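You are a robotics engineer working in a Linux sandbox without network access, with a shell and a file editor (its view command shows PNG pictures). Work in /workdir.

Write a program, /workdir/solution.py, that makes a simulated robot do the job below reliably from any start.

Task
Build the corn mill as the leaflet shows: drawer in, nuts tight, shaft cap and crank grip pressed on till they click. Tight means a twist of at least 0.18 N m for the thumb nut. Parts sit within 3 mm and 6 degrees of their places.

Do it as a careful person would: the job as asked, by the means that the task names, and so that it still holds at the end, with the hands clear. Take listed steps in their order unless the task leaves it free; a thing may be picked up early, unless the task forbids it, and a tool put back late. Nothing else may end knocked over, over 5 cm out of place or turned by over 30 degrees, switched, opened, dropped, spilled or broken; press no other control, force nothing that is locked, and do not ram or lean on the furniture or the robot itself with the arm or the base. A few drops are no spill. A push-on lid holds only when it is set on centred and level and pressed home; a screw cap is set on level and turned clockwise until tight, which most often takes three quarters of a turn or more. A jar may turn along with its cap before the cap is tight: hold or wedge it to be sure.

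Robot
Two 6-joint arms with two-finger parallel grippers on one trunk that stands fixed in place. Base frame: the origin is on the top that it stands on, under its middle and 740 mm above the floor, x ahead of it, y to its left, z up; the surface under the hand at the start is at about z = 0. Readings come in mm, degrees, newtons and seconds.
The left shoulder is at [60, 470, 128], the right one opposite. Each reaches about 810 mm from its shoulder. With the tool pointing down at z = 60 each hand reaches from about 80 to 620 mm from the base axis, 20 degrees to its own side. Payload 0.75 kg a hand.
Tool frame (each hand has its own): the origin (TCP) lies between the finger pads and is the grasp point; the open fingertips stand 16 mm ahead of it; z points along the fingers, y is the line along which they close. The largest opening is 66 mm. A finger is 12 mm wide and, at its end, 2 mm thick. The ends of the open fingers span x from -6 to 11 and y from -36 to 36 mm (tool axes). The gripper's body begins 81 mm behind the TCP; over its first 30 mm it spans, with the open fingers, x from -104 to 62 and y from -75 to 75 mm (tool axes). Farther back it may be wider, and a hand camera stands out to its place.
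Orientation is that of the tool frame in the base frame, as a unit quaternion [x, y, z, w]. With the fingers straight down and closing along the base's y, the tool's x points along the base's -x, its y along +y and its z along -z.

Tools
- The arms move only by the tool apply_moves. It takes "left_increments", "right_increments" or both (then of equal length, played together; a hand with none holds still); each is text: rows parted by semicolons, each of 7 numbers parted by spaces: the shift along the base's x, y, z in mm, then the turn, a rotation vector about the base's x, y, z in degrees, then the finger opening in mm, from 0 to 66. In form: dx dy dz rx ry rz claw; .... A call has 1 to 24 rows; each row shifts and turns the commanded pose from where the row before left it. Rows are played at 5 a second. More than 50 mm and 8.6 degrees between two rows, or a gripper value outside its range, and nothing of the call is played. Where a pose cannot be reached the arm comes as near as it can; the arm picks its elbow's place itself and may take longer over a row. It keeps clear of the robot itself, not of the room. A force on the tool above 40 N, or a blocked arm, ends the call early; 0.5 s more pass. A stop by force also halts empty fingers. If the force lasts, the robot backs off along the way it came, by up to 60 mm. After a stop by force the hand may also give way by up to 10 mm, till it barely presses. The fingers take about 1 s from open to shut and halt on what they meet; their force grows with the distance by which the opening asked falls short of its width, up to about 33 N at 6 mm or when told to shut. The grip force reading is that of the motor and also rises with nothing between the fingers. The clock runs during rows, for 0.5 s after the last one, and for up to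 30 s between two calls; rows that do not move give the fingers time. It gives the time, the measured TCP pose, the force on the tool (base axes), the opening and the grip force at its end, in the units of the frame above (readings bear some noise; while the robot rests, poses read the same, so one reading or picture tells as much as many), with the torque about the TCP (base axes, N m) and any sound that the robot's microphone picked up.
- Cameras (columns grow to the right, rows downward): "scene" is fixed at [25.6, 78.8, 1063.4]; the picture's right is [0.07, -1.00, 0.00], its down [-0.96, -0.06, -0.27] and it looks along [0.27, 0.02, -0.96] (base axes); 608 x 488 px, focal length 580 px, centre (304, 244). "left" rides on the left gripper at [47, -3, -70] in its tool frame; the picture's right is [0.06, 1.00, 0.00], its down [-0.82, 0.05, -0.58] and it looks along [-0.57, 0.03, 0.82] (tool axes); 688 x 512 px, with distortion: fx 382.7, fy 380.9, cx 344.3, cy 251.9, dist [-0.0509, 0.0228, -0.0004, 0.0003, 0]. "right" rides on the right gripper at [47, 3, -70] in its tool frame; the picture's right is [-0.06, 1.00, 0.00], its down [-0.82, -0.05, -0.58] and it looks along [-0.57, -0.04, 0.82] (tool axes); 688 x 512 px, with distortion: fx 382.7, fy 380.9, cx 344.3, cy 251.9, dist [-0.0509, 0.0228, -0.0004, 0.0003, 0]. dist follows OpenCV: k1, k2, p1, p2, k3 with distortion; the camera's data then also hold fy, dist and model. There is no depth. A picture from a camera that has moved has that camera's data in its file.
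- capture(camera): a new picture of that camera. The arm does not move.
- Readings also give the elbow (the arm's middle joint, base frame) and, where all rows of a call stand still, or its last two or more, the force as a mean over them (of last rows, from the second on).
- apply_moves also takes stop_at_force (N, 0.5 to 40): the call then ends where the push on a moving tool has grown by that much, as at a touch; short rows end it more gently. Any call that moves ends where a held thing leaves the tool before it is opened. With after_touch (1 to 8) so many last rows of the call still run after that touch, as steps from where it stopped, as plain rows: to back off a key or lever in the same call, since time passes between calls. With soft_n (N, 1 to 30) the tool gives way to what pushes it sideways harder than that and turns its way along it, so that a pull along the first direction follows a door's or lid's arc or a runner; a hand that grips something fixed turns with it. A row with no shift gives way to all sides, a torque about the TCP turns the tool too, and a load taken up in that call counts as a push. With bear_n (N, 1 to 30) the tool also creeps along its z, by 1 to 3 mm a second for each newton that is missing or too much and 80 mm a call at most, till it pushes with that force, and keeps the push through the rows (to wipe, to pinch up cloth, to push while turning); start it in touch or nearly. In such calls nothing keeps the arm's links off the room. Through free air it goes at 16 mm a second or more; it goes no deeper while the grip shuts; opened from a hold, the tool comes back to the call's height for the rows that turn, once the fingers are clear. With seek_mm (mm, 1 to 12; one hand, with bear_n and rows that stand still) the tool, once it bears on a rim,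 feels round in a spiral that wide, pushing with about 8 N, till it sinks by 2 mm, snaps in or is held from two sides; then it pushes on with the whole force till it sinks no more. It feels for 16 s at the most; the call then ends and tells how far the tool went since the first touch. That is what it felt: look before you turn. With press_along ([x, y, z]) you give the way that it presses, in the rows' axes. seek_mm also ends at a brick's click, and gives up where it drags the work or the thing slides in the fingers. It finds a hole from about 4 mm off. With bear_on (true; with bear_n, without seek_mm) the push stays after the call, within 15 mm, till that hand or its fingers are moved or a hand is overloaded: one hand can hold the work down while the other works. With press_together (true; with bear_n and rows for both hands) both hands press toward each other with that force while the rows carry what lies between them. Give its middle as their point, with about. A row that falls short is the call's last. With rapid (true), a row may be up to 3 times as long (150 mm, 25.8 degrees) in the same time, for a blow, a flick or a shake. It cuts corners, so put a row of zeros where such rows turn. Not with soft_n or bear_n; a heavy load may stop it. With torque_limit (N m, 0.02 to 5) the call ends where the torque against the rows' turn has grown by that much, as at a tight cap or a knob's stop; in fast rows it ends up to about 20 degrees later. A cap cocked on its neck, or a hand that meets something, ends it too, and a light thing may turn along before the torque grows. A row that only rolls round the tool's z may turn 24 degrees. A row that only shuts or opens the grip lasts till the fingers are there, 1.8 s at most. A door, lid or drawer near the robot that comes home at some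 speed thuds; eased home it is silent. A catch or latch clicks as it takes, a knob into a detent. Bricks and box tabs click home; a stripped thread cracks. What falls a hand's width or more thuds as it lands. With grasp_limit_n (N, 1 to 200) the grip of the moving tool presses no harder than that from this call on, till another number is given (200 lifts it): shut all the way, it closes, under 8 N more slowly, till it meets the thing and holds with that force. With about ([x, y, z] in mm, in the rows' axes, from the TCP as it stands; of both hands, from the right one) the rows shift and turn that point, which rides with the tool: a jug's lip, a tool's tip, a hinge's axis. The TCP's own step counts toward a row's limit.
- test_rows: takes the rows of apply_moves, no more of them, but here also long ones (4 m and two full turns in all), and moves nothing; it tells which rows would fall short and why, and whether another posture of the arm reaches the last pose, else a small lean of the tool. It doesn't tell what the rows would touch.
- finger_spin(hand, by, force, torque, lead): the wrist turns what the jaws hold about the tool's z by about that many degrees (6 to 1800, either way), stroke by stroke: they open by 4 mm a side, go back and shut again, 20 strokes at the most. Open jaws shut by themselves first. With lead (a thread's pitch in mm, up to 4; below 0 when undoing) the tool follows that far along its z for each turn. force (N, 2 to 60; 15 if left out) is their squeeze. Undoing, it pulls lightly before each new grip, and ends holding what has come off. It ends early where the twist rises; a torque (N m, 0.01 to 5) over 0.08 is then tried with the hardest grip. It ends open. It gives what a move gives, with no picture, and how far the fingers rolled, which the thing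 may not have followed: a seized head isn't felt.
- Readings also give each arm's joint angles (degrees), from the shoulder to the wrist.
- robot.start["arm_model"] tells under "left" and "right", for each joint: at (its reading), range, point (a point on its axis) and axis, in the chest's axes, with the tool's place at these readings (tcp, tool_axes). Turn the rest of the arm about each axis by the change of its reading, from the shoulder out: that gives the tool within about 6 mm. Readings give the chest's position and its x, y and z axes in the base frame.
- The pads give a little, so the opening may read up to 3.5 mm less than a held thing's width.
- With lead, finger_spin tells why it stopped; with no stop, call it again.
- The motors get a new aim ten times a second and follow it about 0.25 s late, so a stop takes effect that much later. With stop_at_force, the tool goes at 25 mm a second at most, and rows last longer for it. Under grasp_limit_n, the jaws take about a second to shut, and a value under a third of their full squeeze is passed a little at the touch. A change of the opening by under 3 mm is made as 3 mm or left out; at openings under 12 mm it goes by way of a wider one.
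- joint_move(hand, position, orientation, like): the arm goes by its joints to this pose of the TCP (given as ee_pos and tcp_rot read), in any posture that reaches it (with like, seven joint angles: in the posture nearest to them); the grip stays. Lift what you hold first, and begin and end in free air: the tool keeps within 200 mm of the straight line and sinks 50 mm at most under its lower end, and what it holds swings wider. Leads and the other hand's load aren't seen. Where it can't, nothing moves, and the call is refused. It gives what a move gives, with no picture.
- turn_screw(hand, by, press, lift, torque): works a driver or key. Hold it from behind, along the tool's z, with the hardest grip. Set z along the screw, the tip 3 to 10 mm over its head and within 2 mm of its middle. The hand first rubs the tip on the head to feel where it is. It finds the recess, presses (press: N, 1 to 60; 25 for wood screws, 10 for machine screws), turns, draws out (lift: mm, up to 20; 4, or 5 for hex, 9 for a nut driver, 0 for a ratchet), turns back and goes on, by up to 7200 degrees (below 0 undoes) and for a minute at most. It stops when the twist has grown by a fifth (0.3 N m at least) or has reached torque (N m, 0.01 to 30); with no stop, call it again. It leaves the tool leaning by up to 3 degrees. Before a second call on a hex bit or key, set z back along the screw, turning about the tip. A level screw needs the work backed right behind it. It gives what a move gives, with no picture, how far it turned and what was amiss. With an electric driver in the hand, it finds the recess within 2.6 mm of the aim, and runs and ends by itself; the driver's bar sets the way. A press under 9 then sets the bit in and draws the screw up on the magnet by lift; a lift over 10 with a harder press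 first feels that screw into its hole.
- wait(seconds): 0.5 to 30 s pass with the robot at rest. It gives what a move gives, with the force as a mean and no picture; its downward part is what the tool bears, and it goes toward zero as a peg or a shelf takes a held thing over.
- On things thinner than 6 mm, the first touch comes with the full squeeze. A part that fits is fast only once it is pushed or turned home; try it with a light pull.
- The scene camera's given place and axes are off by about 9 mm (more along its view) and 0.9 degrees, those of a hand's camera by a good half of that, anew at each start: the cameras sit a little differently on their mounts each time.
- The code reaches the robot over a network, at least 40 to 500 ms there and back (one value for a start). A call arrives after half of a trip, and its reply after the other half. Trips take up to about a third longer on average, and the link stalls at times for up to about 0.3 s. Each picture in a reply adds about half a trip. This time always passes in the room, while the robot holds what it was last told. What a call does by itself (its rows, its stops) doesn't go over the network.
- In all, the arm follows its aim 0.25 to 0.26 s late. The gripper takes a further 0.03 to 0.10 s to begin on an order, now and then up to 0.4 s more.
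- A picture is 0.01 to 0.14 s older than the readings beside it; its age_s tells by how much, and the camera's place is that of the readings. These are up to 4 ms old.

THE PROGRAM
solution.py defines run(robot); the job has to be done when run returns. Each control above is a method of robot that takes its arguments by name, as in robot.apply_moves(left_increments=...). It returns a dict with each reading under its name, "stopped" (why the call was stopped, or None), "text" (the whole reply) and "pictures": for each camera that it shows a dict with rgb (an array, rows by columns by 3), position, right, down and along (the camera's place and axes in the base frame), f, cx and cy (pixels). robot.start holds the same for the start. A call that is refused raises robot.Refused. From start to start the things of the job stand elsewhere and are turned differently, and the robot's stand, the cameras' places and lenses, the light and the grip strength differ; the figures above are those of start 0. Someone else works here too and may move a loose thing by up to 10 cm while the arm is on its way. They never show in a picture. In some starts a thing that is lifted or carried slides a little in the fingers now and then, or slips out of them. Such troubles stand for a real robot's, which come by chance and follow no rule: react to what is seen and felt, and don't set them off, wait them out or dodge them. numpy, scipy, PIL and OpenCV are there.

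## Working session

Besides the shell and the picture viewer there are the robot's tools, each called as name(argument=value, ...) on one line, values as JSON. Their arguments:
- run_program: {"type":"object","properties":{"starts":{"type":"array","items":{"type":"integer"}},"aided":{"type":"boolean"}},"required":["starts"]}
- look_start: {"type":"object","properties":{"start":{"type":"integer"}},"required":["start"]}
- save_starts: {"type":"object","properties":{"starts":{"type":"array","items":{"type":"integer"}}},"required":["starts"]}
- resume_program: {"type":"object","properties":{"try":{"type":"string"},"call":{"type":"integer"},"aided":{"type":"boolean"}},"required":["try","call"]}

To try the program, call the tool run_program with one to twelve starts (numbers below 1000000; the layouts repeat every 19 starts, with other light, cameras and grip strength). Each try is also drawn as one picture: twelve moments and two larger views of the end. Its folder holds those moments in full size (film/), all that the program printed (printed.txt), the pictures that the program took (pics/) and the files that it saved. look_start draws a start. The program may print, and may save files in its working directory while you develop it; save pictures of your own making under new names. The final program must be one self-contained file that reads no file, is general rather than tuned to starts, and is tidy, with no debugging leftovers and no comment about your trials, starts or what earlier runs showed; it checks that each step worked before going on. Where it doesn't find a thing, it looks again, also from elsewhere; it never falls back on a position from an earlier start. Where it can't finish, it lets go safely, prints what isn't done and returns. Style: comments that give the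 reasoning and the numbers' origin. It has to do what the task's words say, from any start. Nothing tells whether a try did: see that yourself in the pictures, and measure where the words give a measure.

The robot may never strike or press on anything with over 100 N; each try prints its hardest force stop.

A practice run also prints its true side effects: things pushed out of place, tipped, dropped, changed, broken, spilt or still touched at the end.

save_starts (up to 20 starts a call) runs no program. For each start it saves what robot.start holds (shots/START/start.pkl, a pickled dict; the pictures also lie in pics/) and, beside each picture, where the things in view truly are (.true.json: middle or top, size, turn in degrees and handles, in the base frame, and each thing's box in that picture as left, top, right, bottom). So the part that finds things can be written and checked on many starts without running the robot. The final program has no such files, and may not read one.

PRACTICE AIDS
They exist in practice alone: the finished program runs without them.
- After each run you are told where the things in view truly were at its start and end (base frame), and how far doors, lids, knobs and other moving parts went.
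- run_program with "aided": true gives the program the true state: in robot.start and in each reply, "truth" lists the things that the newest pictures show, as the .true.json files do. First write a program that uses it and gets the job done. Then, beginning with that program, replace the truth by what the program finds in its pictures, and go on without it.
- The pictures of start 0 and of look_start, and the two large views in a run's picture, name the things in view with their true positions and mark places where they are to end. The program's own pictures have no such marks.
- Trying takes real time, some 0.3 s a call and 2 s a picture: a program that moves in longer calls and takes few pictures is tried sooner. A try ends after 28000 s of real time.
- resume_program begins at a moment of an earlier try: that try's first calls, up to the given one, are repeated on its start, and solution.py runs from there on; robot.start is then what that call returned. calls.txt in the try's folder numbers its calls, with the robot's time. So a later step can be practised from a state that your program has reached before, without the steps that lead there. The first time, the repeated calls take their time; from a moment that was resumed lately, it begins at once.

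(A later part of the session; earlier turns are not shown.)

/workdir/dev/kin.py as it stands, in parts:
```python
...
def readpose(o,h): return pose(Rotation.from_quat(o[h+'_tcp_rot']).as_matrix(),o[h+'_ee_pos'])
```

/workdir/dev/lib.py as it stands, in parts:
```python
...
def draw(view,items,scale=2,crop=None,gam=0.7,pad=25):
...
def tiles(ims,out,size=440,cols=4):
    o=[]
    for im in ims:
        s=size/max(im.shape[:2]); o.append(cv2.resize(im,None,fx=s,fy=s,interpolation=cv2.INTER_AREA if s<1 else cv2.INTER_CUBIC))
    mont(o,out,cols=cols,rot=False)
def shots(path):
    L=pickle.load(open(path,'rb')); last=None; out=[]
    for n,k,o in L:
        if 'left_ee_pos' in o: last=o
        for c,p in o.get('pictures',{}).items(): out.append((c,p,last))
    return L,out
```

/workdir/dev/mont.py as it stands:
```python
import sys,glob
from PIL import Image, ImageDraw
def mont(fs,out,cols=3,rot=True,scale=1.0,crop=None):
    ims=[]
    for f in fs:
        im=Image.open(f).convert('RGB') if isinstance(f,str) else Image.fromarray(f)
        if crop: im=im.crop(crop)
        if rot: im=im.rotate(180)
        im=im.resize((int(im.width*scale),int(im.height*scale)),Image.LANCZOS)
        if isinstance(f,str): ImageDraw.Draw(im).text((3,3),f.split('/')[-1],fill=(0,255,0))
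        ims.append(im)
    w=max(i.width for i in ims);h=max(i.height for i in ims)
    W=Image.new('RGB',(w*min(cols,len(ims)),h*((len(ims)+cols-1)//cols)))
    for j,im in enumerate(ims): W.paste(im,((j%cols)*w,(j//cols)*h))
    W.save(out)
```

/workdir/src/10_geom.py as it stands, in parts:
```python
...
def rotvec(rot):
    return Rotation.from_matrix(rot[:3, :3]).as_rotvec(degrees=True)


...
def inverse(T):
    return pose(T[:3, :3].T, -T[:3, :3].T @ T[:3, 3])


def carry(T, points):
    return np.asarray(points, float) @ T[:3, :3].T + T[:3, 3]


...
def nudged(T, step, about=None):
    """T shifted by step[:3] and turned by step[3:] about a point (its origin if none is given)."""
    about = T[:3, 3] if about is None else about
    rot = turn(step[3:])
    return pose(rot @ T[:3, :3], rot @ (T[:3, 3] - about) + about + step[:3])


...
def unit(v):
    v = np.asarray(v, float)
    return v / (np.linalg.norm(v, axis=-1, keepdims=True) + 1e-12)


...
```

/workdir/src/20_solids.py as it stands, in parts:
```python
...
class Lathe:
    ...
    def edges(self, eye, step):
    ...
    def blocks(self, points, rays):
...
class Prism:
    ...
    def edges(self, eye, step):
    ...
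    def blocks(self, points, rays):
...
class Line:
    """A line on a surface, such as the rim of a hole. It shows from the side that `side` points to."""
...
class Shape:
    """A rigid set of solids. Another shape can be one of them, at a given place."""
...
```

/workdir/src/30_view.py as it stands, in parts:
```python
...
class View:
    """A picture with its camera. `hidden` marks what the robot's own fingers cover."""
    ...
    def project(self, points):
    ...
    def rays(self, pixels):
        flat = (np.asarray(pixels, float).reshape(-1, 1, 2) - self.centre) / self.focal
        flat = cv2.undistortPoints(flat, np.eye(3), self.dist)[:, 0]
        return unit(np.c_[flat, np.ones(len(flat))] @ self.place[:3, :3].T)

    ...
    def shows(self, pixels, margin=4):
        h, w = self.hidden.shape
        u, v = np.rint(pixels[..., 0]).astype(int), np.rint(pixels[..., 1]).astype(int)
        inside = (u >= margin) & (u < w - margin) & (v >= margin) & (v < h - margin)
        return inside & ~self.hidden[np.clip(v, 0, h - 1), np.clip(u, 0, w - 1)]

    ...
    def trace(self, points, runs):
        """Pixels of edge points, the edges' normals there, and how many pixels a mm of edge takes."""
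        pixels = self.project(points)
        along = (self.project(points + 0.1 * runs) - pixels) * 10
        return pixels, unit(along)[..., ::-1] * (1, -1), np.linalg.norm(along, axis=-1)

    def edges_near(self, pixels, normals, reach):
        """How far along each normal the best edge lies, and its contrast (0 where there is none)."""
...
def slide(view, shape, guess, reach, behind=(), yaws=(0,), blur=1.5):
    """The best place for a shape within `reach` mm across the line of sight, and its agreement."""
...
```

run_program(starts=[2,5,18], aided=true)

```text
start 2: the program ran to its end; ended at 108 s after 79 calls; force stops 0; side effects: none; picture: runs/006_start2/film.png
truly, at the start (base frame, mm): mill body middle [351.0, 132.0, 92.0], turned -78.0 degrees; meal drawer middle [427.0, 425.0, 29.0], turned -91.0 degrees; burr spring middle [260.0, -130.0, 11.0], turned -90.0 degrees; burr shaft middle [470.0, -130.0, 67.0], turned -90.0 degrees; ring burr middle [470.0, -192.0, 24.0], turned -90.0 degrees; hopper middle [252.0, 459.0, 36.0], turned 158.0 degrees; brass pillar middle [345.0, -65.0, 43.0], turned -90.0 degrees; brass pillar middle [405.0, -65.0, 43.0], turned -90.0 degrees; mill bridge middle [415.0, 315.0, 10.0], turned -91.0 degrees; shaft collar middle [470.0, -65.0, 15.0], turned -90.0 degrees; crank middle [363.0, -196.0, 16.0], turned -90.0 degrees; thumb nut middle [325.0, -130.0, 12.0], turned -90.0 degrees; thumb nut middle [390.0, -130.0, 12.0], turned -90.0 degrees; crank grip middle [270.0, -65.0, 23.0], turned -90.0 degrees; shaft cap middle [271.0, 328.0, 13.0], turned -91.0 degrees; mill burr tray middle [370.0, -130.0, 10.0], turned -90.0 degrees
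truly, at the end (base frame, mm): mill body middle [351.0, 132.0, 92.0], turned -78.0 degrees; meal drawer middle [427.0, 425.0, 29.0], turned -91.0 degrees; burr spring middle [260.0, -130.0, 11.0], turned -90.0 degrees; burr shaft middle [470.0, -130.0, 67.0], turned -90.0 degrees; ring burr middle [470.0, -192.0, 24.0], turned -90.0 degrees; hopper middle [252.0, 459.0, 36.0], turned 158.0 degrees; brass pillar middle [345.0, -65.0, 43.0], turned -90.0 degrees; brass pillar middle [405.0, -65.0, 43.0], turned -90.0 degrees; mill bridge middle [415.0, 315.0, 10.0], turned -91.0 degrees; shaft collar middle [470.0, -65.0, 15.0], turned -90.0 degrees; crank middle [363.0, -196.0, 16.0], turned -90.0 degrees; thumb nut middle [325.0, -130.0, 12.0], turned -90.0 degrees; thumb nut middle [390.0, -130.0, 12.0], turned -90.0 degrees; crank grip middle [270.0, -65.0, 23.0], turned -90.0 degrees; shaft cap middle [271.0, 328.0, 13.0], turned -91.0 degrees; mill drawer tray middle [366.0, 386.0, 6.0], turned -91.0 degrees
 -12.6, 6.4] g 66.1 0.2 [56.2, 15.3, 0.0, 67.5, 12.8, 96.3, 85.3]
 44.9 pos [348.  232.2 270.1] err [-1.  -0.7  1.9] [-0.6  1.3  0.3] F [-10.5, 6.8, -7.0] g 66.1 0.1 [35.5, 15.2, 0.0, 63.7, 8.5, 117.8, -35.1]
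 59.2 pos [198.5 -99.7 290.3] err [-1.4 -4.1  1.2] [-0.3  0.6  0. ] F [-2.7, -8.4, -5.2] g 45.1 0.1 [71.3, -4.2, 0.0, 85.0, -3.7, 81.2, 24.9]
 61.3 pos [190.5 -18.9 245.7] err [-1.1 -4.1 -0.7] [-0.4  0.6  0.2] F [-1.6, -9.9, -4.2] g 66.1 0.1 [76.3, 8.4, 0.0, 78.5, -5.9, 73.6, 38.0]
 63.5 pos [ 211.4 -155.9  251.2] err [-0.   0.4 -0.7] [ 0.   1.  -0.2] F [5.1, 7.5, 4.1] g 66.1 0.1 [57.1, -19.6, 0.0, 111.0, 14.4, 61.7, 4.6]
 65.9 pos [186.3  -7.5 262.2] err [-1.5 -1.5  0.6] [0.2 0.2 0.1] F [-3.5, -13.7, -7.0] g 25.2 0.1 [74.5, 15.2, 0.0, 64.4, 0.6, 86.4, 38.2]
 68.7 pos [334.7 -91.1 249.4] err [-1.9 -2.8  0. ] [-0.   1.1 -0.5] F [-8.5, -10.4, -7.2] g 66.1 0.1 [49.1, 19.6, 0.0, 60.1, 11.8, 95.9, -34.4]
 71.7 pos [154.7  53.1 257.7] err [-3.7 -0.5 -1.9] [-0.2 -0.1  0.4] F [-1.9, -18.9, -8.8] g 66.1 0.0 [83.0, 32.7, 0.0, 37.2, -8.9, 99.2, 56.4]
 75.3 pos [321.2 -40.1 258. ] err [  1.3   2.2 -11.6] [-1.6  2.2 -0.1] F [4.6, 8.9, 1.3] g 66.1 0.1 [61.2, 22.3, 0.0, 54.4, -6.2, 91.3, -43.0]
 78.7 pos [144.2  -5.  256.8] err [ 0.4 -2.  -1.2] [0.3 0.2 0.2] F [0.4, -12.9, -7.4] g 66.1 0.1 [86.2, 16.8, 0.0, 63.8, -15.4, 90.5, 52.0]
 81.1 pos [ 203.2 -152.7  191.4] err [-0.1  0.2 -3.2] [-0.6  0.1  0.6] F [2.6, 11.0, 1.9] g 24.6 0.0 [73.9, 1.3, 0.0, 96.9, -14.3, 87.4, 56.7]
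 84.7 pos [ 398.7 -279.8  192.8] err [-2.6 -1.6  0.6] [ 0.   1.7 -0.1] F [-7.8, -3.1, -3.5] g 66.1 0.0 [24.3, 3.6, 0.0, 93.0, 9.9, 80.4, -75.3]
 87.3 pos [ 314.9 -187.9  174.1] err [-1.5 -2.3  1.5] [ 0.6  1.1 -0.1] F [-5.8, -8.9, -3.5] g 66.1 0.0 [55.5, 13.3, 0.0, 85.3, -14.8, 95.2, -8.0]
 89.3 pos [ 261.1 -264.8  177.9] err [ 0.3 -0.   1.7] [0.  1.2 0.2] F [4.0, 7.6, 2.7] g 24.4 0.0 [51.7, -20.8, 0.0, 122.1, -9.7, 66.7, -14.9]
 91.3 pos [ 339.7 -195.6  183.9] err [-3.7 -1.9 -0.8] [ 0.5  1.3 -0.2] F [-7.3, -9.5, -3.3] g 24.4 0.1 [50.9, 15.4, 0.0, 79.9, -12.9, 98.2, -20.3]
 93.1 pos [ 345.5 -206.3  188.9] err [-2.  -0.2  0.6] [ 0.5  1.  -0.4] F [-9.3, -8.1, -3.2] g 65.8 0.2 [42.9, 18.1, 0.0, 74.9, -0.3, 104.7, -24.3]
 95.1 pos [ 322.5 -252.7  191.1] err [ 0.2 -0.3 -2.1] [ 0.1  1.4 -0. ] F [9.3, 6.0, 2.6] g 44.8 0.1 [34.7, -4.2, 0.0, 102.4, 8.6, 80.4, -22.1]
 97.1 pos [ 228.6 -281.3  187.5] err [-0.5 -2.   1.6] [ 0.4  1.2 -0.1] F [4.4, 5.4, 3.5] g 65.8 0.2 [53.3, -28.7, 0.0, 126.2, -6.9, 69.2, -1.2]

start 5: the program ran to its end; ended at 101 s after 79 calls; force stops 0; side effects: none; picture: runs/006_start5/film.png
truly, at the start (base frame, mm): mill body middle [394.0, 107.0, 92.0], turned -167.0 degrees; meal drawer middle [430.0, 430.0, 29.0], turned -90.0 degrees; burr spring middle [260.0, -130.0, 11.0], turned -90.0 degrees; burr shaft middle [470.0, -130.0, 67.0], turned -90.0 degrees; ring burr middle [470.0, -192.0, 24.0], turned -90.0 degrees; hopper middle [235.0, 539.0, 32.0], turned 150.0 degrees; brass pillar middle [345.0, -65.0, 43.0], turned -90.0 degrees; brass pillar middle [405.0, -65.0, 43.0], turned -90.0 degrees; mill bridge middle [420.0, 320.0, 10.0], turned -90.0 degrees; shaft collar middle [470.0, -65.0, 15.0], turned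 -90.0 degrees; crank middle [363.0, -196.0, 16.0], turned -90.0 degrees; thumb nut middle [325.0, -130.0, 12.0], turned -90.0 degrees; thumb nut middle [390.0, -130.0, 12.0], turned -90.0 degrees; crank grip middle [270.0, -65.0, 23.0], turned -90.0 degrees; shaft cap middle [275.0, 330.0, 13.0], turned -90.0 degrees; mill burr tray middle [370.0, -130.0, 10.0], turned -90.0 degrees
truly, at the end (base frame, mm): mill body middle [394.0, 107.0, 92.0], turned -167.0 degrees; meal drawer middle [430.0, 430.0, 29.0], turned -90.0 degrees; burr spring middle [260.0, -130.0, 11.0], turned -90.0 degrees; burr shaft middle [470.0, -130.0, 67.0], turned -90.0 degrees; ring burr middle [470.0, -192.0, 24.0], turned -90.0 degrees; hopper middle [235.0, 539.0, 32.0], turned 150.0 degrees; brass pillar middle [345.0, -65.0, 43.0], turned -90.0 degrees; brass pillar middle [405.0, -65.0, 43.0], turned -90.0 degrees; mill bridge middle [420.0, 320.0, 10.0], turned -90.0 degrees; shaft collar middle [470.0, -65.0, 15.0], turned -90.0 degrees; crank middle [363.0, -196.0, 16.0], turned -90.0 degrees; thumb nut middle [325.0, -130.0, 12.0], turned -90.0 degrees; thumb nut middle [390.0, -130.0, 12.0], turned -90.0 degrees; crank grip middle [270.0, -65.0, 23.0], turned -90.0 degrees; shaft cap middle [275.0, 330.0, 13.0], turned -90.0 degrees; mill drawer tray middle [370.0, 390.0, 6.0], turned -90.0 degrees
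F [6.3, -9.8, 2.9] g 66.0 0.0 [54.7, 2.9, 0.0, 85.0, 7.7, 81.3, 56.6]
 37.5 pos [257.6 171.6 233.2] err [ 1.2 -1.5  0.5] [0.  0.4 0.4] F [7.2, -9.2, 3.0] g 66.0 0.1 [56.8, -3.5, 0.0, 93.2, -0.5, 85.5, 30.0]
 50.9 pos [279.1 -78.2 321.9] err [ 0.8 -0.6  0.2] [ 0.3  0.9 -0.1] F [-9.0, -15.0, -12.0] g 24.6 0.1 [62.2, 23.0, 0.0, 39.1, -3.4, 114.6, -5.4]
 52.9 pos [ 214.8 -110.2  230.7] err [-0.5  0.4 -3.9] [-0.6  1.1  0.5] F [4.3, 10.9, 3.4] g 66.0 0.1 [73.7, -7.1, 0.0, 101.0, -15.1, 66.5, 15.0]
 55.4 pos [228.5  17.7 242.8] err [-1.5 -0.9 -2.7] [-0.1 -0.3  0.3] F [-5.6, -15.8, -8.0] g 66.0 0.0 [70.8, 24.8, 0.0, 53.1, 0.5, 89.8, 46.0]
 58.0 pos [ 330.  -158.6  276.3] err [ 3.9  3.4 -5.4] [-0.2  1.6 -0. ] F [11.0, 9.1, 3.4] g 25.5 0.1 [37.0, 2.8, 0.0, 81.7, 25.7, 86.3, -24.0]
 60.3 pos [280.2 -20.4 281.8] err [-1.8  1.3 -1.3] [0.1 1.1 0. ] F [-6.6, -18.1, -11.6] g 65.4 0.1 [68.7, 32.6, 0.0, 32.2, -13.0, 110.1, -7.6]
 62.7 pos [176.   22.4 228.4] err [-1.3  0.6  1.6] [0.2 0.  0.5] F [-0.3, 2.6, 4.8] g 65.4 0.1 [87.2, 25.3, 0.0, 58.7, -27.3, 90.5, 52.5]
 64.4 pos [240.8  32.4 236.5] err [ 1.8 -1.5 -2.5] [-0.3 -0.2 -0.2] F [-3.5, -14.8, -6.3] g 25.5 0.1 [73.8, 36.2, 0.0, 35.0, -9.9, 101.8, 48.7]
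 67.0 pos [318.6 -27.6 218.4] err [  0.1   3.6 -12.1] [-1.   1.5 -0.2] F [8.0, 18.5, 5.7] g 65.4 0.1 [63.5, 24.6, 0.0, 58.4, -9.8, 86.9, -7.2]
 70.9 pos [ 227.4 -104.8  183.9] err [ 0.8  0.7 -4. ] [-1.2 -0.6 -0.2] F [6.3, 12.6, 2.1] g 65.4 0.0 [68.0, 5.6, 0.0, 91.8, -5.4, 78.3, 92.1]
 72.7 pos [ 268.1 -151.7  189.7] err [ 1.1  0.5 -4.3] [-0.8 -0.2 -0.7] F [8.1, 9.6, 1.2] g 25.5 0.1 [49.7, 0.5, 0.0, 98.0, 14.2, 76.4, 60.0]
 74.6 pos [ 226.  -178.1  174.9] err [ 0.6  0.1 -0.9] [-0.5  0.4 -0.3] F [5.1, 8.7, 1.6] g 65.4 0.1 [58.7, -16.2, 0.0, 119.9, 3.5, 55.5, 54.4]
 77.9 pos [ 310.5 -281.9  191.4] err [-2.7 -0.4  2.6] [ 0.4  1.4 -0.4] F [-6.8, -4.0, -4.2] g 65.4 0.2 [36.1, -10.3, 0.0, 108.5, 1.3, 78.5, -36.4]
 80.1 pos [ 305.6 -175.1  211.7] err [-1.3 -0.5  1.7] [ 0.5  1.1 -0.1] F [-5.4, -9.1, -3.3] g 65.4 0.0 [56.8, 17.2, 0.0, 73.1, -13.4, 108.6, -3.9]
 83.8 pos [ 231.7 -124.5  213.1] err [-0.1  2.3 -3.3] [-1.2 -0.2 -0.2] F [7.3, 11.8, 3.3] g 65.4 0.0 [61.0, 1.3, 0.0, 91.6, 5.0, 81.5, 85.0]
 87.3 pos [ 304.9 -264.2  203.9] err [-1.8  1.8 -1. ] [ 0.4  1.1 -0.5] F [8.6, 6.4, 1.9] g 65.4 0.2 [35.4, -2.8, 0.0, 98.6, 7.5, 91.3, -18.7]
 89.3 pos [ 401.3 -201.6  172.9] err [-1.3  0.3 -0.8] [ 0.2  1.1 -0.9] F [-12.5, -9.0, -5.0] g 65.4 0.0 [34.9, 31.2, 0.0, 58.2, 7.7, 112.0, -40.0]

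start 18: the program ran to its end; ended at 104 s after 79 calls; force stops 0; side effects: none; picture: runs/006_start18/film.png
truly, at the start (base frame, mm): mill body middle [337.0, 127.0, 92.0], turned -178.0 degrees; meal drawer middle [423.0, 423.0, 29.0], turned -88.0 degrees; burr spring middle [260.0, -130.0, 11.0], turned -90.0 degrees; burr shaft middle [470.0, -130.0, 67.0], turned -90.0 degrees; ring burr middle [470.0, -192.0, 24.0], turned -90.0 degrees; hopper middle [253.0, 448.0, 36.0], turned 73.0 degrees; brass pillar middle [345.0, -65.0, 43.0], turned -90.0 degrees; brass pillar middle [405.0, -65.0, 43.0], turned -90.0 degrees; mill bridge middle [417.0, 312.0, 10.0], turned -88.0 degrees; shaft collar middle [470.0, -65.0, 15.0], turned -90.0 degrees; crank middle [363.0, -196.0, 16.0], turned -90.0 degrees; thumb nut middle [325.0, -130.0, 12.0], turned -90.0 degrees; thumb nut middle [390.0, -130.0, 12.0], turned -90.0 degrees; crank grip middle [270.0, -65.0, 23.0], turned -90.0 degrees; shaft cap middle [272.0, 318.0, 13.0], turned -88.0 degrees; mill burr tray middle [370.0, -130.0, 10.0], turned -90.0 degrees
truly, at the end (base frame, mm): mill body middle [337.0, 127.0, 92.0], turned -178.0 degrees; meal drawer middle [423.0, 423.0, 29.0], turned -88.0 degrees; burr spring middle [260.0, -130.0, 11.0], turned -90.0 degrees; burr shaft middle [470.0, -130.0, 67.0], turned -90.0 degrees; ring burr middle [470.0, -192.0, 24.0], turned -90.0 degrees; hopper middle [253.0, 448.0, 36.0], turned 73.0 degrees; brass pillar middle [345.0, -65.0, 43.0], turned -90.0 degrees; brass pillar middle [405.0, -65.0, 43.0], turned -90.0 degrees; mill bridge middle [417.0, 312.0, 10.0], turned -88.0 degrees; shaft collar middle [470.0, -65.0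, 15.0], turned -90.0 degrees; crank middle [363.0, -196.0, 16.0], turned -90.0 degrees; thumb nut middle [325.0, -130.0, 12.0], turned -90.0 degrees; thumb nut middle [390.0, -130.0, 12.0], turned -90.0 degrees; crank grip middle [270.0, -65.0, 23.0], turned -90.0 degrees; dishcloth middle [322.0, -471.0, 18.0], its own corners [[313.0, -383.0, 3.0], [255.0, -506.0, 1.0], [365.0, -566.0, 1.0], [408.0, -357.0, 1.0]], 29% lying open; mill drawer tray middle [365.0, 381.0, 6.0], turned -88.0 degrees
.3, -11.4, 8.1] g 65.5 0.0 [56.9, 3.0, 0.0, 75.8, 12.0, 100.4, 59.4]
 41.5 pos [317.5 210.1 244.7] err [-0.9  1.8  2.5] [-0.7  0.5  0.6] F [-10.6, 8.0, -7.0] g 65.5 0.1 [38.8, 11.9, 0.0, 73.7, 12.6, 110.5, 6.8]
 56.1 pos [200.4 -14.9 320.3] err [ 2.2 -0.6  0.2] [-0.1 -0.1 -0.1] F [-6.6, -14.7, -12.4] g 25.4 0.0 [66.8, 18.4, 0.0, 49.2, 14.9, 98.6, 42.9]
 59.3 pos [296.4 -31.  235. ] err [-1.3  2.9 -9.2] [-1.2  2.1  0. ] F [8.6, 18.4, 7.6] g 65.5 0.0 [65.3, 21.9, 0.0, 59.3, -9.1, 88.9, -25.6]
 61.5 pos [246.5  11.7 233.8] err [-1.  -0.9 -0.7] [-0.3  0.9  0.5] F [-6.1, -20.6, -9.8] g 65.5 0.1 [73.2, 35.4, 0.0, 36.9, -11.9, 105.4, 13.6]
 64.0 pos [235.    1.6 243.1] err [ 0.6  2.7 -9.2] [-1.   0.3 -0. ] F [8.1, 18.7, 6.9] g 65.5 0.0 [67.2, 21.5, 0.0, 58.5, 6.1, 87.9, 39.6]
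 66.2 pos [243.9 -63.4 268.1] err [ 1.6  3.6 -5. ] [-0.7  1.1 -0.1] F [5.2, 12.2, 3.0] g 65.5 0.0 [62.7, 9.8, 0.0, 70.8, 6.6, 87.8, 5.4]
 68.2 pos [177.5 -32.  284.4] err [-0.5 -1.4  0.9] [0.1 0.2 0.3] F [-2.9, -8.1, -4.4] g 65.5 0.2 [73.9, 11.1, 0.0, 65.9, 2.4, 90.0, 41.1]
 71.1 pos [ 348.9 -111.6  290.9] err [ 0.2 -1.9  1. ] [-0.3  1.6 -0.4] F [-11.7, -11.3, -10.2] g 65.5 0.0 [45.0, 20.6, 0.0, 50.7, 14.6, 104.5, -37.1]
 72.7 pos [ 327.5 -110.4  303.1] err [ 2.2  2.6 -4.8] [-0.6  2.2 -0. ] F [10.0, 14.1, 9.5] g 65.5 0.0 [51.9, 14.8, 0.0, 56.3, 3.2, 100.3, -37.9]
 76.6 pos [ 280.9 -148.   189. ] err [ 0.4 -0.2 -1.6] [-0.4  0.   0. ] F [8.7, 10.3, 3.2] g 45.4 0.1 [51.4, 0.8, 0.0, 97.4, 8.6, 73.6, 48.6]
 78.4 pos [ 330.1 -113.7  181.5] err [-1.2 -2.9  1.3] [ 0.3 -0.2 -0.2] F [-9.7, -10.7, -5.0] g 66.0 0.0 [47.7, 21.0, 0.0, 71.0, 11.7, 93.1, 51.3]
 80.6 pos [ 241.1 -115.2  209. ] err [ 1.2 -0.  -1.2] [-1.   0.1 -0.1] F [5.9, 10.6, 4.0] g 66.0 0.0 [62.3, -2.7, 0.0, 98.4, 1.5, 68.4, 92.1]
 82.8 pos [ 280.4 -188.3  197.3] err [-1.9 -2.7  2.8] [ 0.1 -0.3 -0.6] F [-7.4, -4.8, -4.5] g 25.4 0.1 [39.9, -1.4, 0.0, 100.4, 22.2, 81.4, 42.5]
 85.5 pos [ 260.8 -165.5  180. ] err [-1.6 -2.7  3.5] [ 0.6  0.6 -0.5] F [-5.6, -9.7, -5.2] g 45.4 0.0 [58.8, 8.5, 0.0, 89.2, -4.0, 92.8, 26.5]
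 87.7 pos [ 315.3 -235.5  190.9] err [ 0.8  1.4 -0.6] [ 0.1  1.1 -0.3] F [7.8, 6.4, 0.4] g 66.0 0.0 [40.6, 2.6, 0.0, 94.3, 3.4, 90.2, -15.6]
 89.9 pos [ 322.3 -240.9  171.8] err [ 0.5 -0.4  1.4] [ 0.1  2.  -0.3] F [6.2, 7.1, 2.2] g 45.0 0.1 [44.6, -6.2, 0.0, 108.5, -6.6, 69.8, -36.9]
 91.8 pos [ 363.5 -243.8  212. ] err [-3.6 -1.6  1.9] [ 0.2  1.7 -0.2] F [-9.0, -6.9, -5.6] g 66.0 0.1 [43.7, 4.7, 0.0, 88.4, -13.3, 89.3, -49.8]
```

```bash
cd /workdir; cat > /tmp/t.py <<'E'
import sys; sys.path.insert(0,'/workdir/dev')
from lib import *
L,S=shots('runs/006_start2/log.pkl')
ims=[]
for c,p,o in S[3+14:3+18]:
    print(c,o[c+'_grip_width'])
    im=(255*(p['rgb']/255.)**0.5).astype('uint8'); ims.append(im)
mont(ims,'/tmp/a.png',cols=2,rot=False,scale=1.2)
for s in range(0,19,3):
    d=pickle.load(open(f'shots/{s}/start.pkl','rb'))
    for h in ('left','right'):
        p=d['pictures'][h]; C=inverse(readpose(d,h))@View(p).place
        print(s,h,C[:3,3],C[:3,2],C[:3,0],p['f'],p['fy'],p['cx'],p['cy'],p['dist'][:2])
E
python3 /tmp/t.py
```

```text
left 66.1
left 45.1
left 19.9
left 0.0
0 left [ 47.11  -2.54 -70.35] [-0.57  0.04  0.82] [ 0.06  1.   -0.  ] 382.7 380.9 344.3 251.9 [-0.05  0.02]
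0 right [ 47.08   2.76 -69.35] [-0.57 -0.04  0.82] [-0.06  1.    0.  ] 382.7 380.9 344.3 251.9 [-0.05  0.02]
3 left [ 46.89  -2.69 -70.38] [-0.57  0.03  0.82] [0.06 1.   0.  ] 382.7 380.9 344.3 251.9 [-0.05  0.02]
3 right [ 47.28   2.15 -69.16] [-0.57 -0.04  0.82] [-0.06  1.    0.  ] 382.7 380.9 344.3 251.9 [-0.05  0.02]
6 left [ 47.15  -3.5  -70.38] [-0.57  0.03  0.82] [0.06 1.   0.  ] 382.7 380.9 344.3 251.9 [-0.05  0.02]
6 right [ 47.87   3.12 -69.25] [-0.57 -0.04  0.82] [-0.06  1.    0.  ] 382.7 380.9 344.3 251.9 [-0.05  0.02]
9 left [ 47.1   -3.29 -70.57] [-0.57  0.03  0.82] [0.06 1.   0.  ] 382.7 380.9 344.3 251.9 [-0.05  0.02]
9 right [ 47.64   2.69 -69.05] [-0.57 -0.04  0.82] [-0.06  1.    0.  ] 382.7 380.9 344.3 251.9 [-0.05  0.02]
12 left [ 46.75  -2.74 -70.66] [-0.57  0.04  0.82] [ 0.06  1.   -0.  ] 382.7 380.9 344.3 251.9 [-0.05  0.02]
12 right [ 47.02   2.29 -68.97] [-0.57 -0.03  0.82] [-0.06  1.    0.  ] 382.7 380.9 344.3 251.9 [-0.05  0.02]
15 left [ 47.09  -2.43 -70.57] [-0.57  0.03  0.82] [0.06 1.   0.  ] 382.7 380.9 344.3 251.9 [-0.05  0.02]
15 right [ 46.48   2.83 -69.46] [-0.57 -0.03  0.82] [-0.06  1.    0.  ] 382.7 380.9 344.3 251.9 [-0.05  0.02]
18 left [ 46.98  -3.14 -70.17] [-0.57  0.03  0.82] [0.06 1.   0.  ] 382.7 380.9 344.3 251.9 [-0.05  0.02]
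18 right [ 47.58   2.84 -69.67] [-0.57 -0.04  0.82] [-0.06  1.    0.  ] 382.7 380.9 344.3 251.9 [-0.05  0.02]
```

View /tmp/a.png

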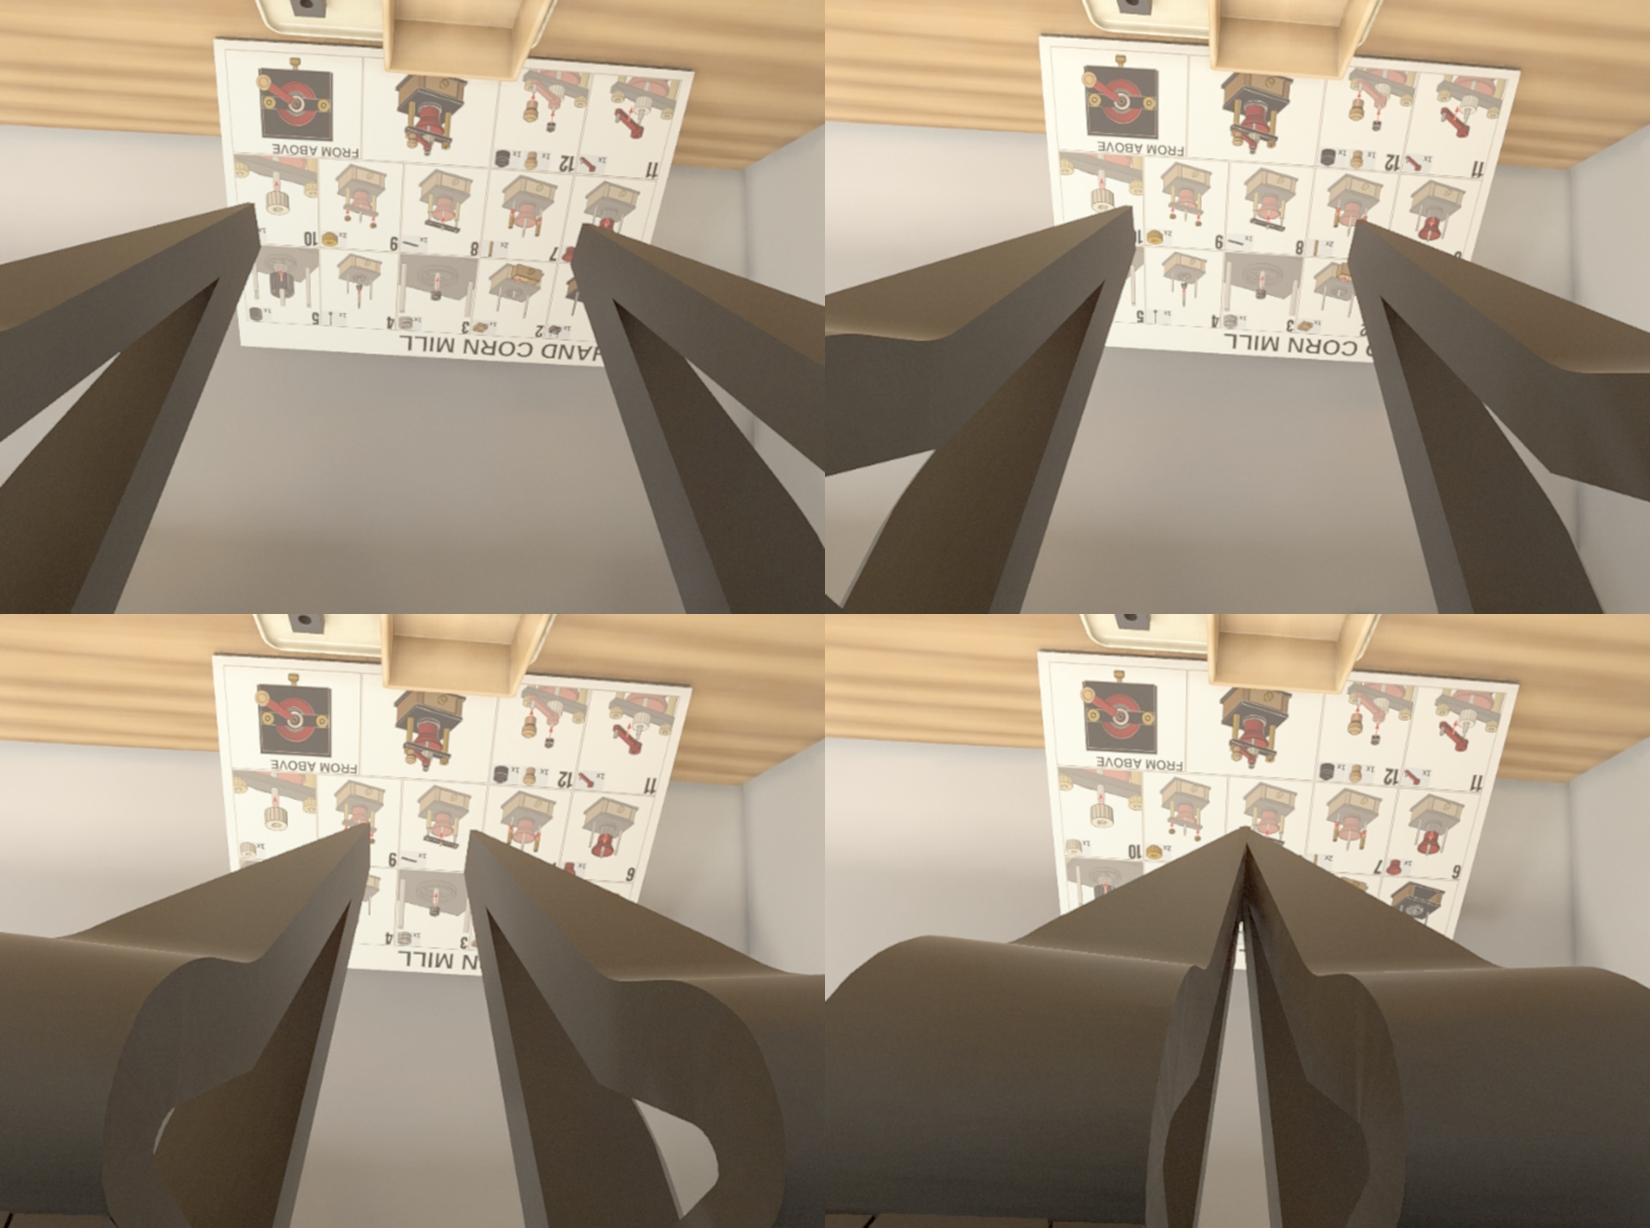

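```bash
cd /workdir; cat >> dev/lib.py <<'E'
def calib(make,par,sig,obs,reaches=(6,4,3,2,2,2),verbose=True):
    """obs: list of dict(views=[(view,arg)],guess,doubt,place,behind). make(par,arg)->Shape. sig: prior sigma of free params"""
    names=list(sig); p0=dict(par); par=dict(par)
    for reach in reaches:
        H=np.diag([sig[n]**-2. for n in names]); g=np.array([(par[n]-p0[n])/sig[n]**2 for n in names]); keep=[]; allm=[]
        cache={}
        def sh(k,arg):
            if (k,arg) not in cache:
                q=dict(par)
                if k is not None: q[k]+=1e-3
                cache[k,arg]=make(q,arg)
            return cache[k,arg]
        for o in obs:
            pl=o.setdefault('place',o['guess']); A=[];B=[];M=[];W=[]
            for view,arg in o['views']:
                eye=carry(inverse(pl),view.eye); step=4*np.linalg.norm(eye)/view.focal[0]; s=sh(None,arg)
                P,T,w=s.edges(eye,step); px=view.project(carry(pl,P))
                k=(w>0)&view.shows(px)&~s.blocks(P,unit(eye-P))
                for b in o.get('behind',()): k&=~b.blocks(carry(pl,P),unit(view.eye-carry(pl,P)))
                if k.sum()<4: continue
                px,n,size=view.trace(carry(pl,P[k]),T[k]@pl[:3,:3].T); off,con=view.edges_near(px,n,reach)
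                f=lambda pl,P:((view.project(carry(pl,P))-px)*n).sum(1)
                a=np.column_stack([f(nudged(pl,.02*e),P[k])/.02 for e in np.eye(6)]); b=[]
                for nm in names:
                    P2=sh(nm,arg).edges(eye,step)[0]
                    d=f(pl,P2[k])/1e-3 if len(P2)==len(P) else 0*off
                    b.append(np.where(np.abs(d)<100,d,0))
                A.append(a);B.append(np.column_stack(b));M.append(-off)
                W.append(w[k]*np.minimum(size/np.median(size),1)*np.clip((con-.02)/.06,0,1)/(1+(off/(.3*reach))**2)**2/1.5**2)
            if not A: keep.append(None); continue
            A,B,M,W=np.vstack(A),np.vstack(B),np.concatenate(M),np.concatenate(W)
            pr=np.diag(np.asarray(o['doubt'],float)**-2)
            Haa=A.T@(A*W[:,None])+pr; Hab=A.T@(B*W[:,None]); ga=A.T@(W*M)+pr@gap(pl,o['guess'])
            X=np.linalg.solve(Haa,np.c_[Hab,ga]); H=H+B.T@(B*W[:,None])-Hab.T@X[:,:-1]; g=g+B.T@(W*M)-Hab.T@X[:,-1]; keep.append(X)
            o['share']=np.mean(np.abs(M)<1); allm.append(M)
        d=-np.linalg.solve(H,g)
        for n,x in zip(names,d): par[n]+=x
        for o,X in zip(obs,keep):
            if X is not None: o['place']=nudged(o['place'],-X[:,-1]-X[:,:-1]@d)
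        m=np.concatenate(allm)
    if verbose:
        sd=np.sqrt(np.diag(np.linalg.inv(H)))
        print('med',np.median(np.abs(m)).round(3),'in',np.mean(np.abs(m)<1).round(2),' '.join(f'{n}={par[n]:.2f}({s:.2f})' for n,s in zip(names,sd)))
    return par
E
cat > /tmp/t.py <<'E'
import sys; sys.path.insert(0,'/workdir/dev')
from lib import *
G=[]
for r in ('006_start2','006_start5','006_start18','005_start3'):
    L,S=shots(f'runs/{r}/log.pkl')
    for h in ('left','right'):
        ss=[(p,o) for c,p,o in S if c==h]
        C=np.mean([inverse(readpose(o,h))@View(p).place for p,o in ss],axis=0); u,_,v=np.linalg.svd(C[:3,:3]); C[:3,:3]=u@v
        print(r,h,C[:3,3],rotvec(C))
        G.append([(View(p,C),round(o[h+'_grip_width'],1)) for p,o in ss[::2]+ss[-3:]])
for s in range(19):
    d=pickle.load(open(f'shots/{s}/start.pkl','rb'))
    for h in ('left','right'):
        p=d['pictures'][h]; G.append([(View(p,inverse(readpose(d,h))@View(p).place),66.0)])
v=G[0][0][0]
def hit(px,y): r=v.rays([px])[0]; return v.eye+r*(y-v.eye[1])/r[1]
print(hit((210.8,170),-33),hit((216.7,204),-33),hit((95.8,511),-35),hit((485.8,187.5),33),hit((476.7,218),33),hit((571,511),35))
def make(p,w):
    out=[]
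    for s in (-1,1):
        f=lambda x,y,z:(x,s*(y+w/2),z)
        out+=[Line([f(p['xa'],p['ya'],p['za']),f(p['xb'],p['ya'],p['zb'])],(1,0,-1)),
              Line([f(p['xb'],p['ya'],p['zb']),f(p['xc'],p['yc'],-30)],(1,0,-1)),
              Line([f(p['xa'],p['yd'],p['za']),f(p['xe'],p['ye'],-25)],(1,0,-1))]
    return Shape(out)
par=dict(xa=6,xb=-3,ya=0,za=16,zb=16,xc=-14,yc=1.5,yd=1.5,xe=24,ye=15)
v1=G[0][-2][0] ; 
obs=[dict(views=g,guess=np.eye(4),doubt=[3,3,3,.4,.4,.4]) for g in G]
for o in obs:
    v,w=o['views'][0]; s=make(par,w)
    pl,sc=slide(v,s,np.eye(4),10,blur=2); o['place']=pl
par=calib(make,par,{k:10 for k in par},obs,(16,12,12,8,8,5,3,2))
for o in obs:
    v,w=o['views'][0]; s=make(par,w)
    pl,sc=slide(v,s,np.eye(4),10,blur=2); o['place']=pl
par=calib(make,par,{k:10 for k in par},obs,(12,8,8,5,3,2,2,2))
E=np.array([np.r_[gap(o['place'],np.eye(4)),o['share']] for o in obs]); print(E[:14]); print(E.mean(0),E.std(0),E[:,-1].min())
tiles([draw(v,[(make(par,w),obs[0]['place'])],1) for v,w in G[0][6:12]],'/tmp/a.png',600,3)
E
python3 /tmp/t.py
```

```text
006_start2 left [ 47.29  -3.12 -70.42] [-28.11 -26.42  83.6 ]
006_start2 right [ 47.51   3.31 -69.52] [-26.95 -28.54  90.19]
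006_start5 left [ 47.11  -3.06 -70.29] [-28.07 -26.43  83.52]
006_start5 right [ 47.63   3.11 -69.54] [-26.87 -28.43  90.11]
006_start18 left [ 47.06  -2.99 -70.38] [-28.07 -26.47  83.65]
006_start18 right [ 47.69   2.81 -69.58] [-26.83 -28.56  90.22]
005_start3 left [ 47.2   -2.76 -70.24] [-27.96 -26.45  83.68]
005_start3 right [ 47.62   2.33 -69.25] [-26.83 -28.5   90.3 ]
[  8.75 -33.    16.17] [ -0.98 -33.    16.92] [-16.18 -35.   -48.26] [ 9.96 33.   12.2 ] [ 1.52 33.   12.24] [-15.05  35.   -47.12]
med 0.431 in 0.71 xa=6.37(0.44) xb=-2.51(0.44) ya=-0.06(0.02) za=17.01(0.45) zb=17.15(0.45) xc=-18.45(0.47) yc=4.10(0.05) yd=0.60(0.32) xe=24.46(0.48) ye=10.77(0.35)
med 0.366 in 0.72 xa=5.99(0.44) xb=-2.96(0.44) ya=-0.09(0.02) za=17.20(0.45) zb=17.31(0.45) xc=-20.13(0.48) yc=4.71(0.06) yd=1.74(0.19) xe=23.97(0.48) ye=7.77(0.18)
[[ 2.89  0.77  0.22 -0.07  0.29  0.11  0.68]
 [ 1.42 -1.6   1.3   0.54  0.21 -0.12  0.73]
 [-7.95  3.34 -2.23  0.03  0.11  0.34  0.68]
 [ 6.07 -1.92  3.06  0.03  0.26  0.48  0.64]
 [-6.22 -4.5  -3.87  0.29 -0.28 -0.46  0.72]
 [ 3.49 -2.57  1.08 -0.27 -0.03 -0.08  0.74]
 [ 4.1  -0.4   0.54 -0.22 -0.09  0.43  0.83]
 [ 5.96  0.02  3.28  0.37 -0.35  0.25  0.8 ]
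 [ 2.24 -4.68  1.33  0.4   0.35  0.03  0.71]
 [-0.41 -1.11 -0.93 -0.26 -0.32 -0.07  0.67]
 [-6.22 -2.16 -2.69 -0.14 -0.26 -0.07  0.68]
 [-5.16  1.82 -2.54  0.38  0.2  -0.19  0.79]
 [ 1.94  0.15  0.32  0.   -0.12 -0.02  0.61]
 [ 2.15 -1.73  1.49  0.48  0.15 -0.15  0.74]]
[-0.01 -0.91 -0.    0.07  0.    0.    0.74] [4.17 2.86 2.1  0.25 0.19 0.18 0.06] 0.610655737704918
```

View /tmp/a.png

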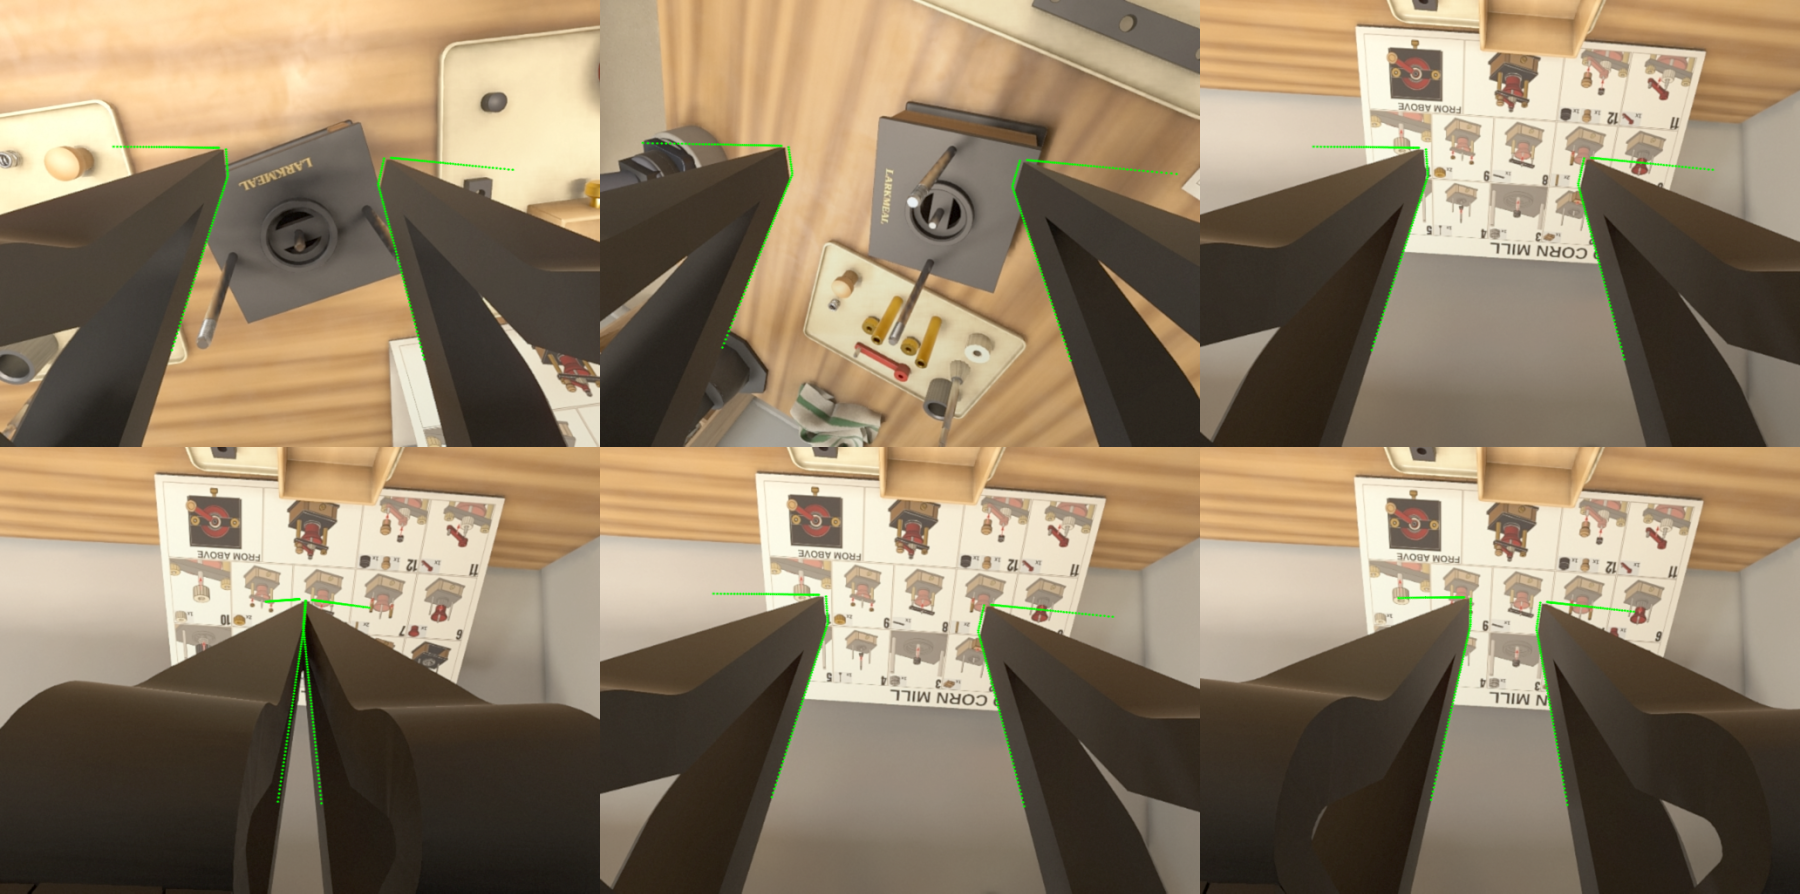

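```bash
cd /workdir; python3 - <<'E'
s=open('/tmp/t.py').read()
s=s.replace("par=dict(xa=6,xb=-3,ya=0,za=16,zb=16,xc=-14,yc=1.5,yd=1.5,xe=24,ye=15)","""
def tri(items):
    A=np.zeros((3,3));b=np.zeros(3)
    for px,dy in items:
        r=v.rays([px])[0]; o=v.eye-np.array([2.9,.8,.2])+[0,dy,0]; M=np.eye(3)-np.outer(r,r); A+=M;b+=M@o
    return np.linalg.solve(A,b)
print('outer',tri([((154,273),0),((54,268),10)]))
print('outer r',tri([((563,293),0),((662,298),-10)]))
print('knuckle',tri([((305,293),0),((210,290),10),((97,283),22.5)]))
print('hole',tri([((182,231),33),((233,233),22.5),((293,237),10)]))
par=dict(xa=6,xb=-3,ya=0,za=17,zb=17,xc=-20,yc=4.7,yd=1.,xe=17,ye=11)""")
s=s.replace("f(p['xe'],p['ye'],-25)","f(p['xe'],p['ye'],-20)")
open('/tmp/t.py','w').write(s)
E
python3 /tmp/t.py
```

```text
006_start2 left [ 47.29  -3.12 -70.42] [-28.11 -26.42  83.6 ]
006_start2 right [ 47.51   3.31 -69.52] [-26.95 -28.54  90.19]
006_start5 left [ 47.11  -3.06 -70.29] [-28.07 -26.43  83.52]
006_start5 right [ 47.63   3.11 -69.54] [-26.87 -28.43  90.11]
006_start18 left [ 47.06  -2.99 -70.38] [-28.07 -26.47  83.65]
006_start18 right [ 47.69   2.81 -69.58] [-26.83 -28.56  90.22]
005_start3 left [ 47.2   -2.76 -70.24] [-27.96 -26.45  83.68]
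005_start3 right [ 47.62   2.33 -69.25] [-26.83 -28.5   90.3 ]
[  8.75 -33.    16.17] [ -0.98 -33.    16.92] [-16.18 -35.   -48.26] [ 9.96 33.   12.2 ] [ 1.52 33.   12.24] [-15.05  35.   -47.12]
outer [ 19.95 -21.3  -41.14]
outer r [ 21.88  18.25 -43.72]
knuckle [ 16.67  -6.51 -39.44]
hole [ 0.75 -1.78 -3.93]
med 0.168 in 0.87 xa=8.32(0.44) xb=-2.05(0.44) ya=-0.11(0.02) za=16.57(0.45) zb=16.61(0.45) xc=-18.75(0.48) yc=4.53(0.06) yd=0.21(0.16) xe=15.64(0.45) ye=16.43(0.23)
med 0.167 in 0.86 xa=8.24(0.44) xb=-2.18(0.44) ya=-0.07(0.02) za=16.80(0.43) zb=16.85(0.42) xc=-18.92(0.47) yc=4.56(0.05) yd=0.17(0.16) xe=15.59(0.45) ye=16.46(0.22)
[[ 1.64  0.79 -1.98  0.01  0.32  0.26  0.88]
 [ 0.64 -1.66  1.85  0.43  0.26 -0.28  0.87]
 [-4.58  0.82 -4.65  0.73 -0.37 -0.51  0.61]
 [ 6.94 -1.22  2.   -0.    0.03 -0.51  0.69]
 [-7.01 -4.46 -3.27  0.35 -0.3  -0.35  0.86]
 [ 2.67 -2.61  1.52 -0.34 -0.01 -0.22  0.9 ]
 [ 3.23 -0.34  0.9  -0.11 -0.06  0.59  0.99]
 [ 5.09  0.01  3.64  0.35 -0.32  0.24  0.98]
 [ 3.75 -3.75  4.29  0.47  0.37 -0.04  0.76]
 [ 0.07 -0.22 -2.6  -0.33 -0.22 -0.18  0.87]
 [-5.   -1.37 -4.39  0.08 -0.49 -0.67  0.87]
 [-6.55  1.65 -3.73  0.33  0.46 -0.24  0.8 ]
 [ 1.24  0.13  0.99 -0.05  0.17 -0.09  0.83]
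 [ 1.34 -1.77  1.94  0.43  0.24 -0.27  1.  ]]
[-0.01 -0.85 -0.    0.11 -0.   -0.12  0.91] [3.87 2.46 2.75 0.27 0.27 0.44 0.09] 0.6120689655172413
```

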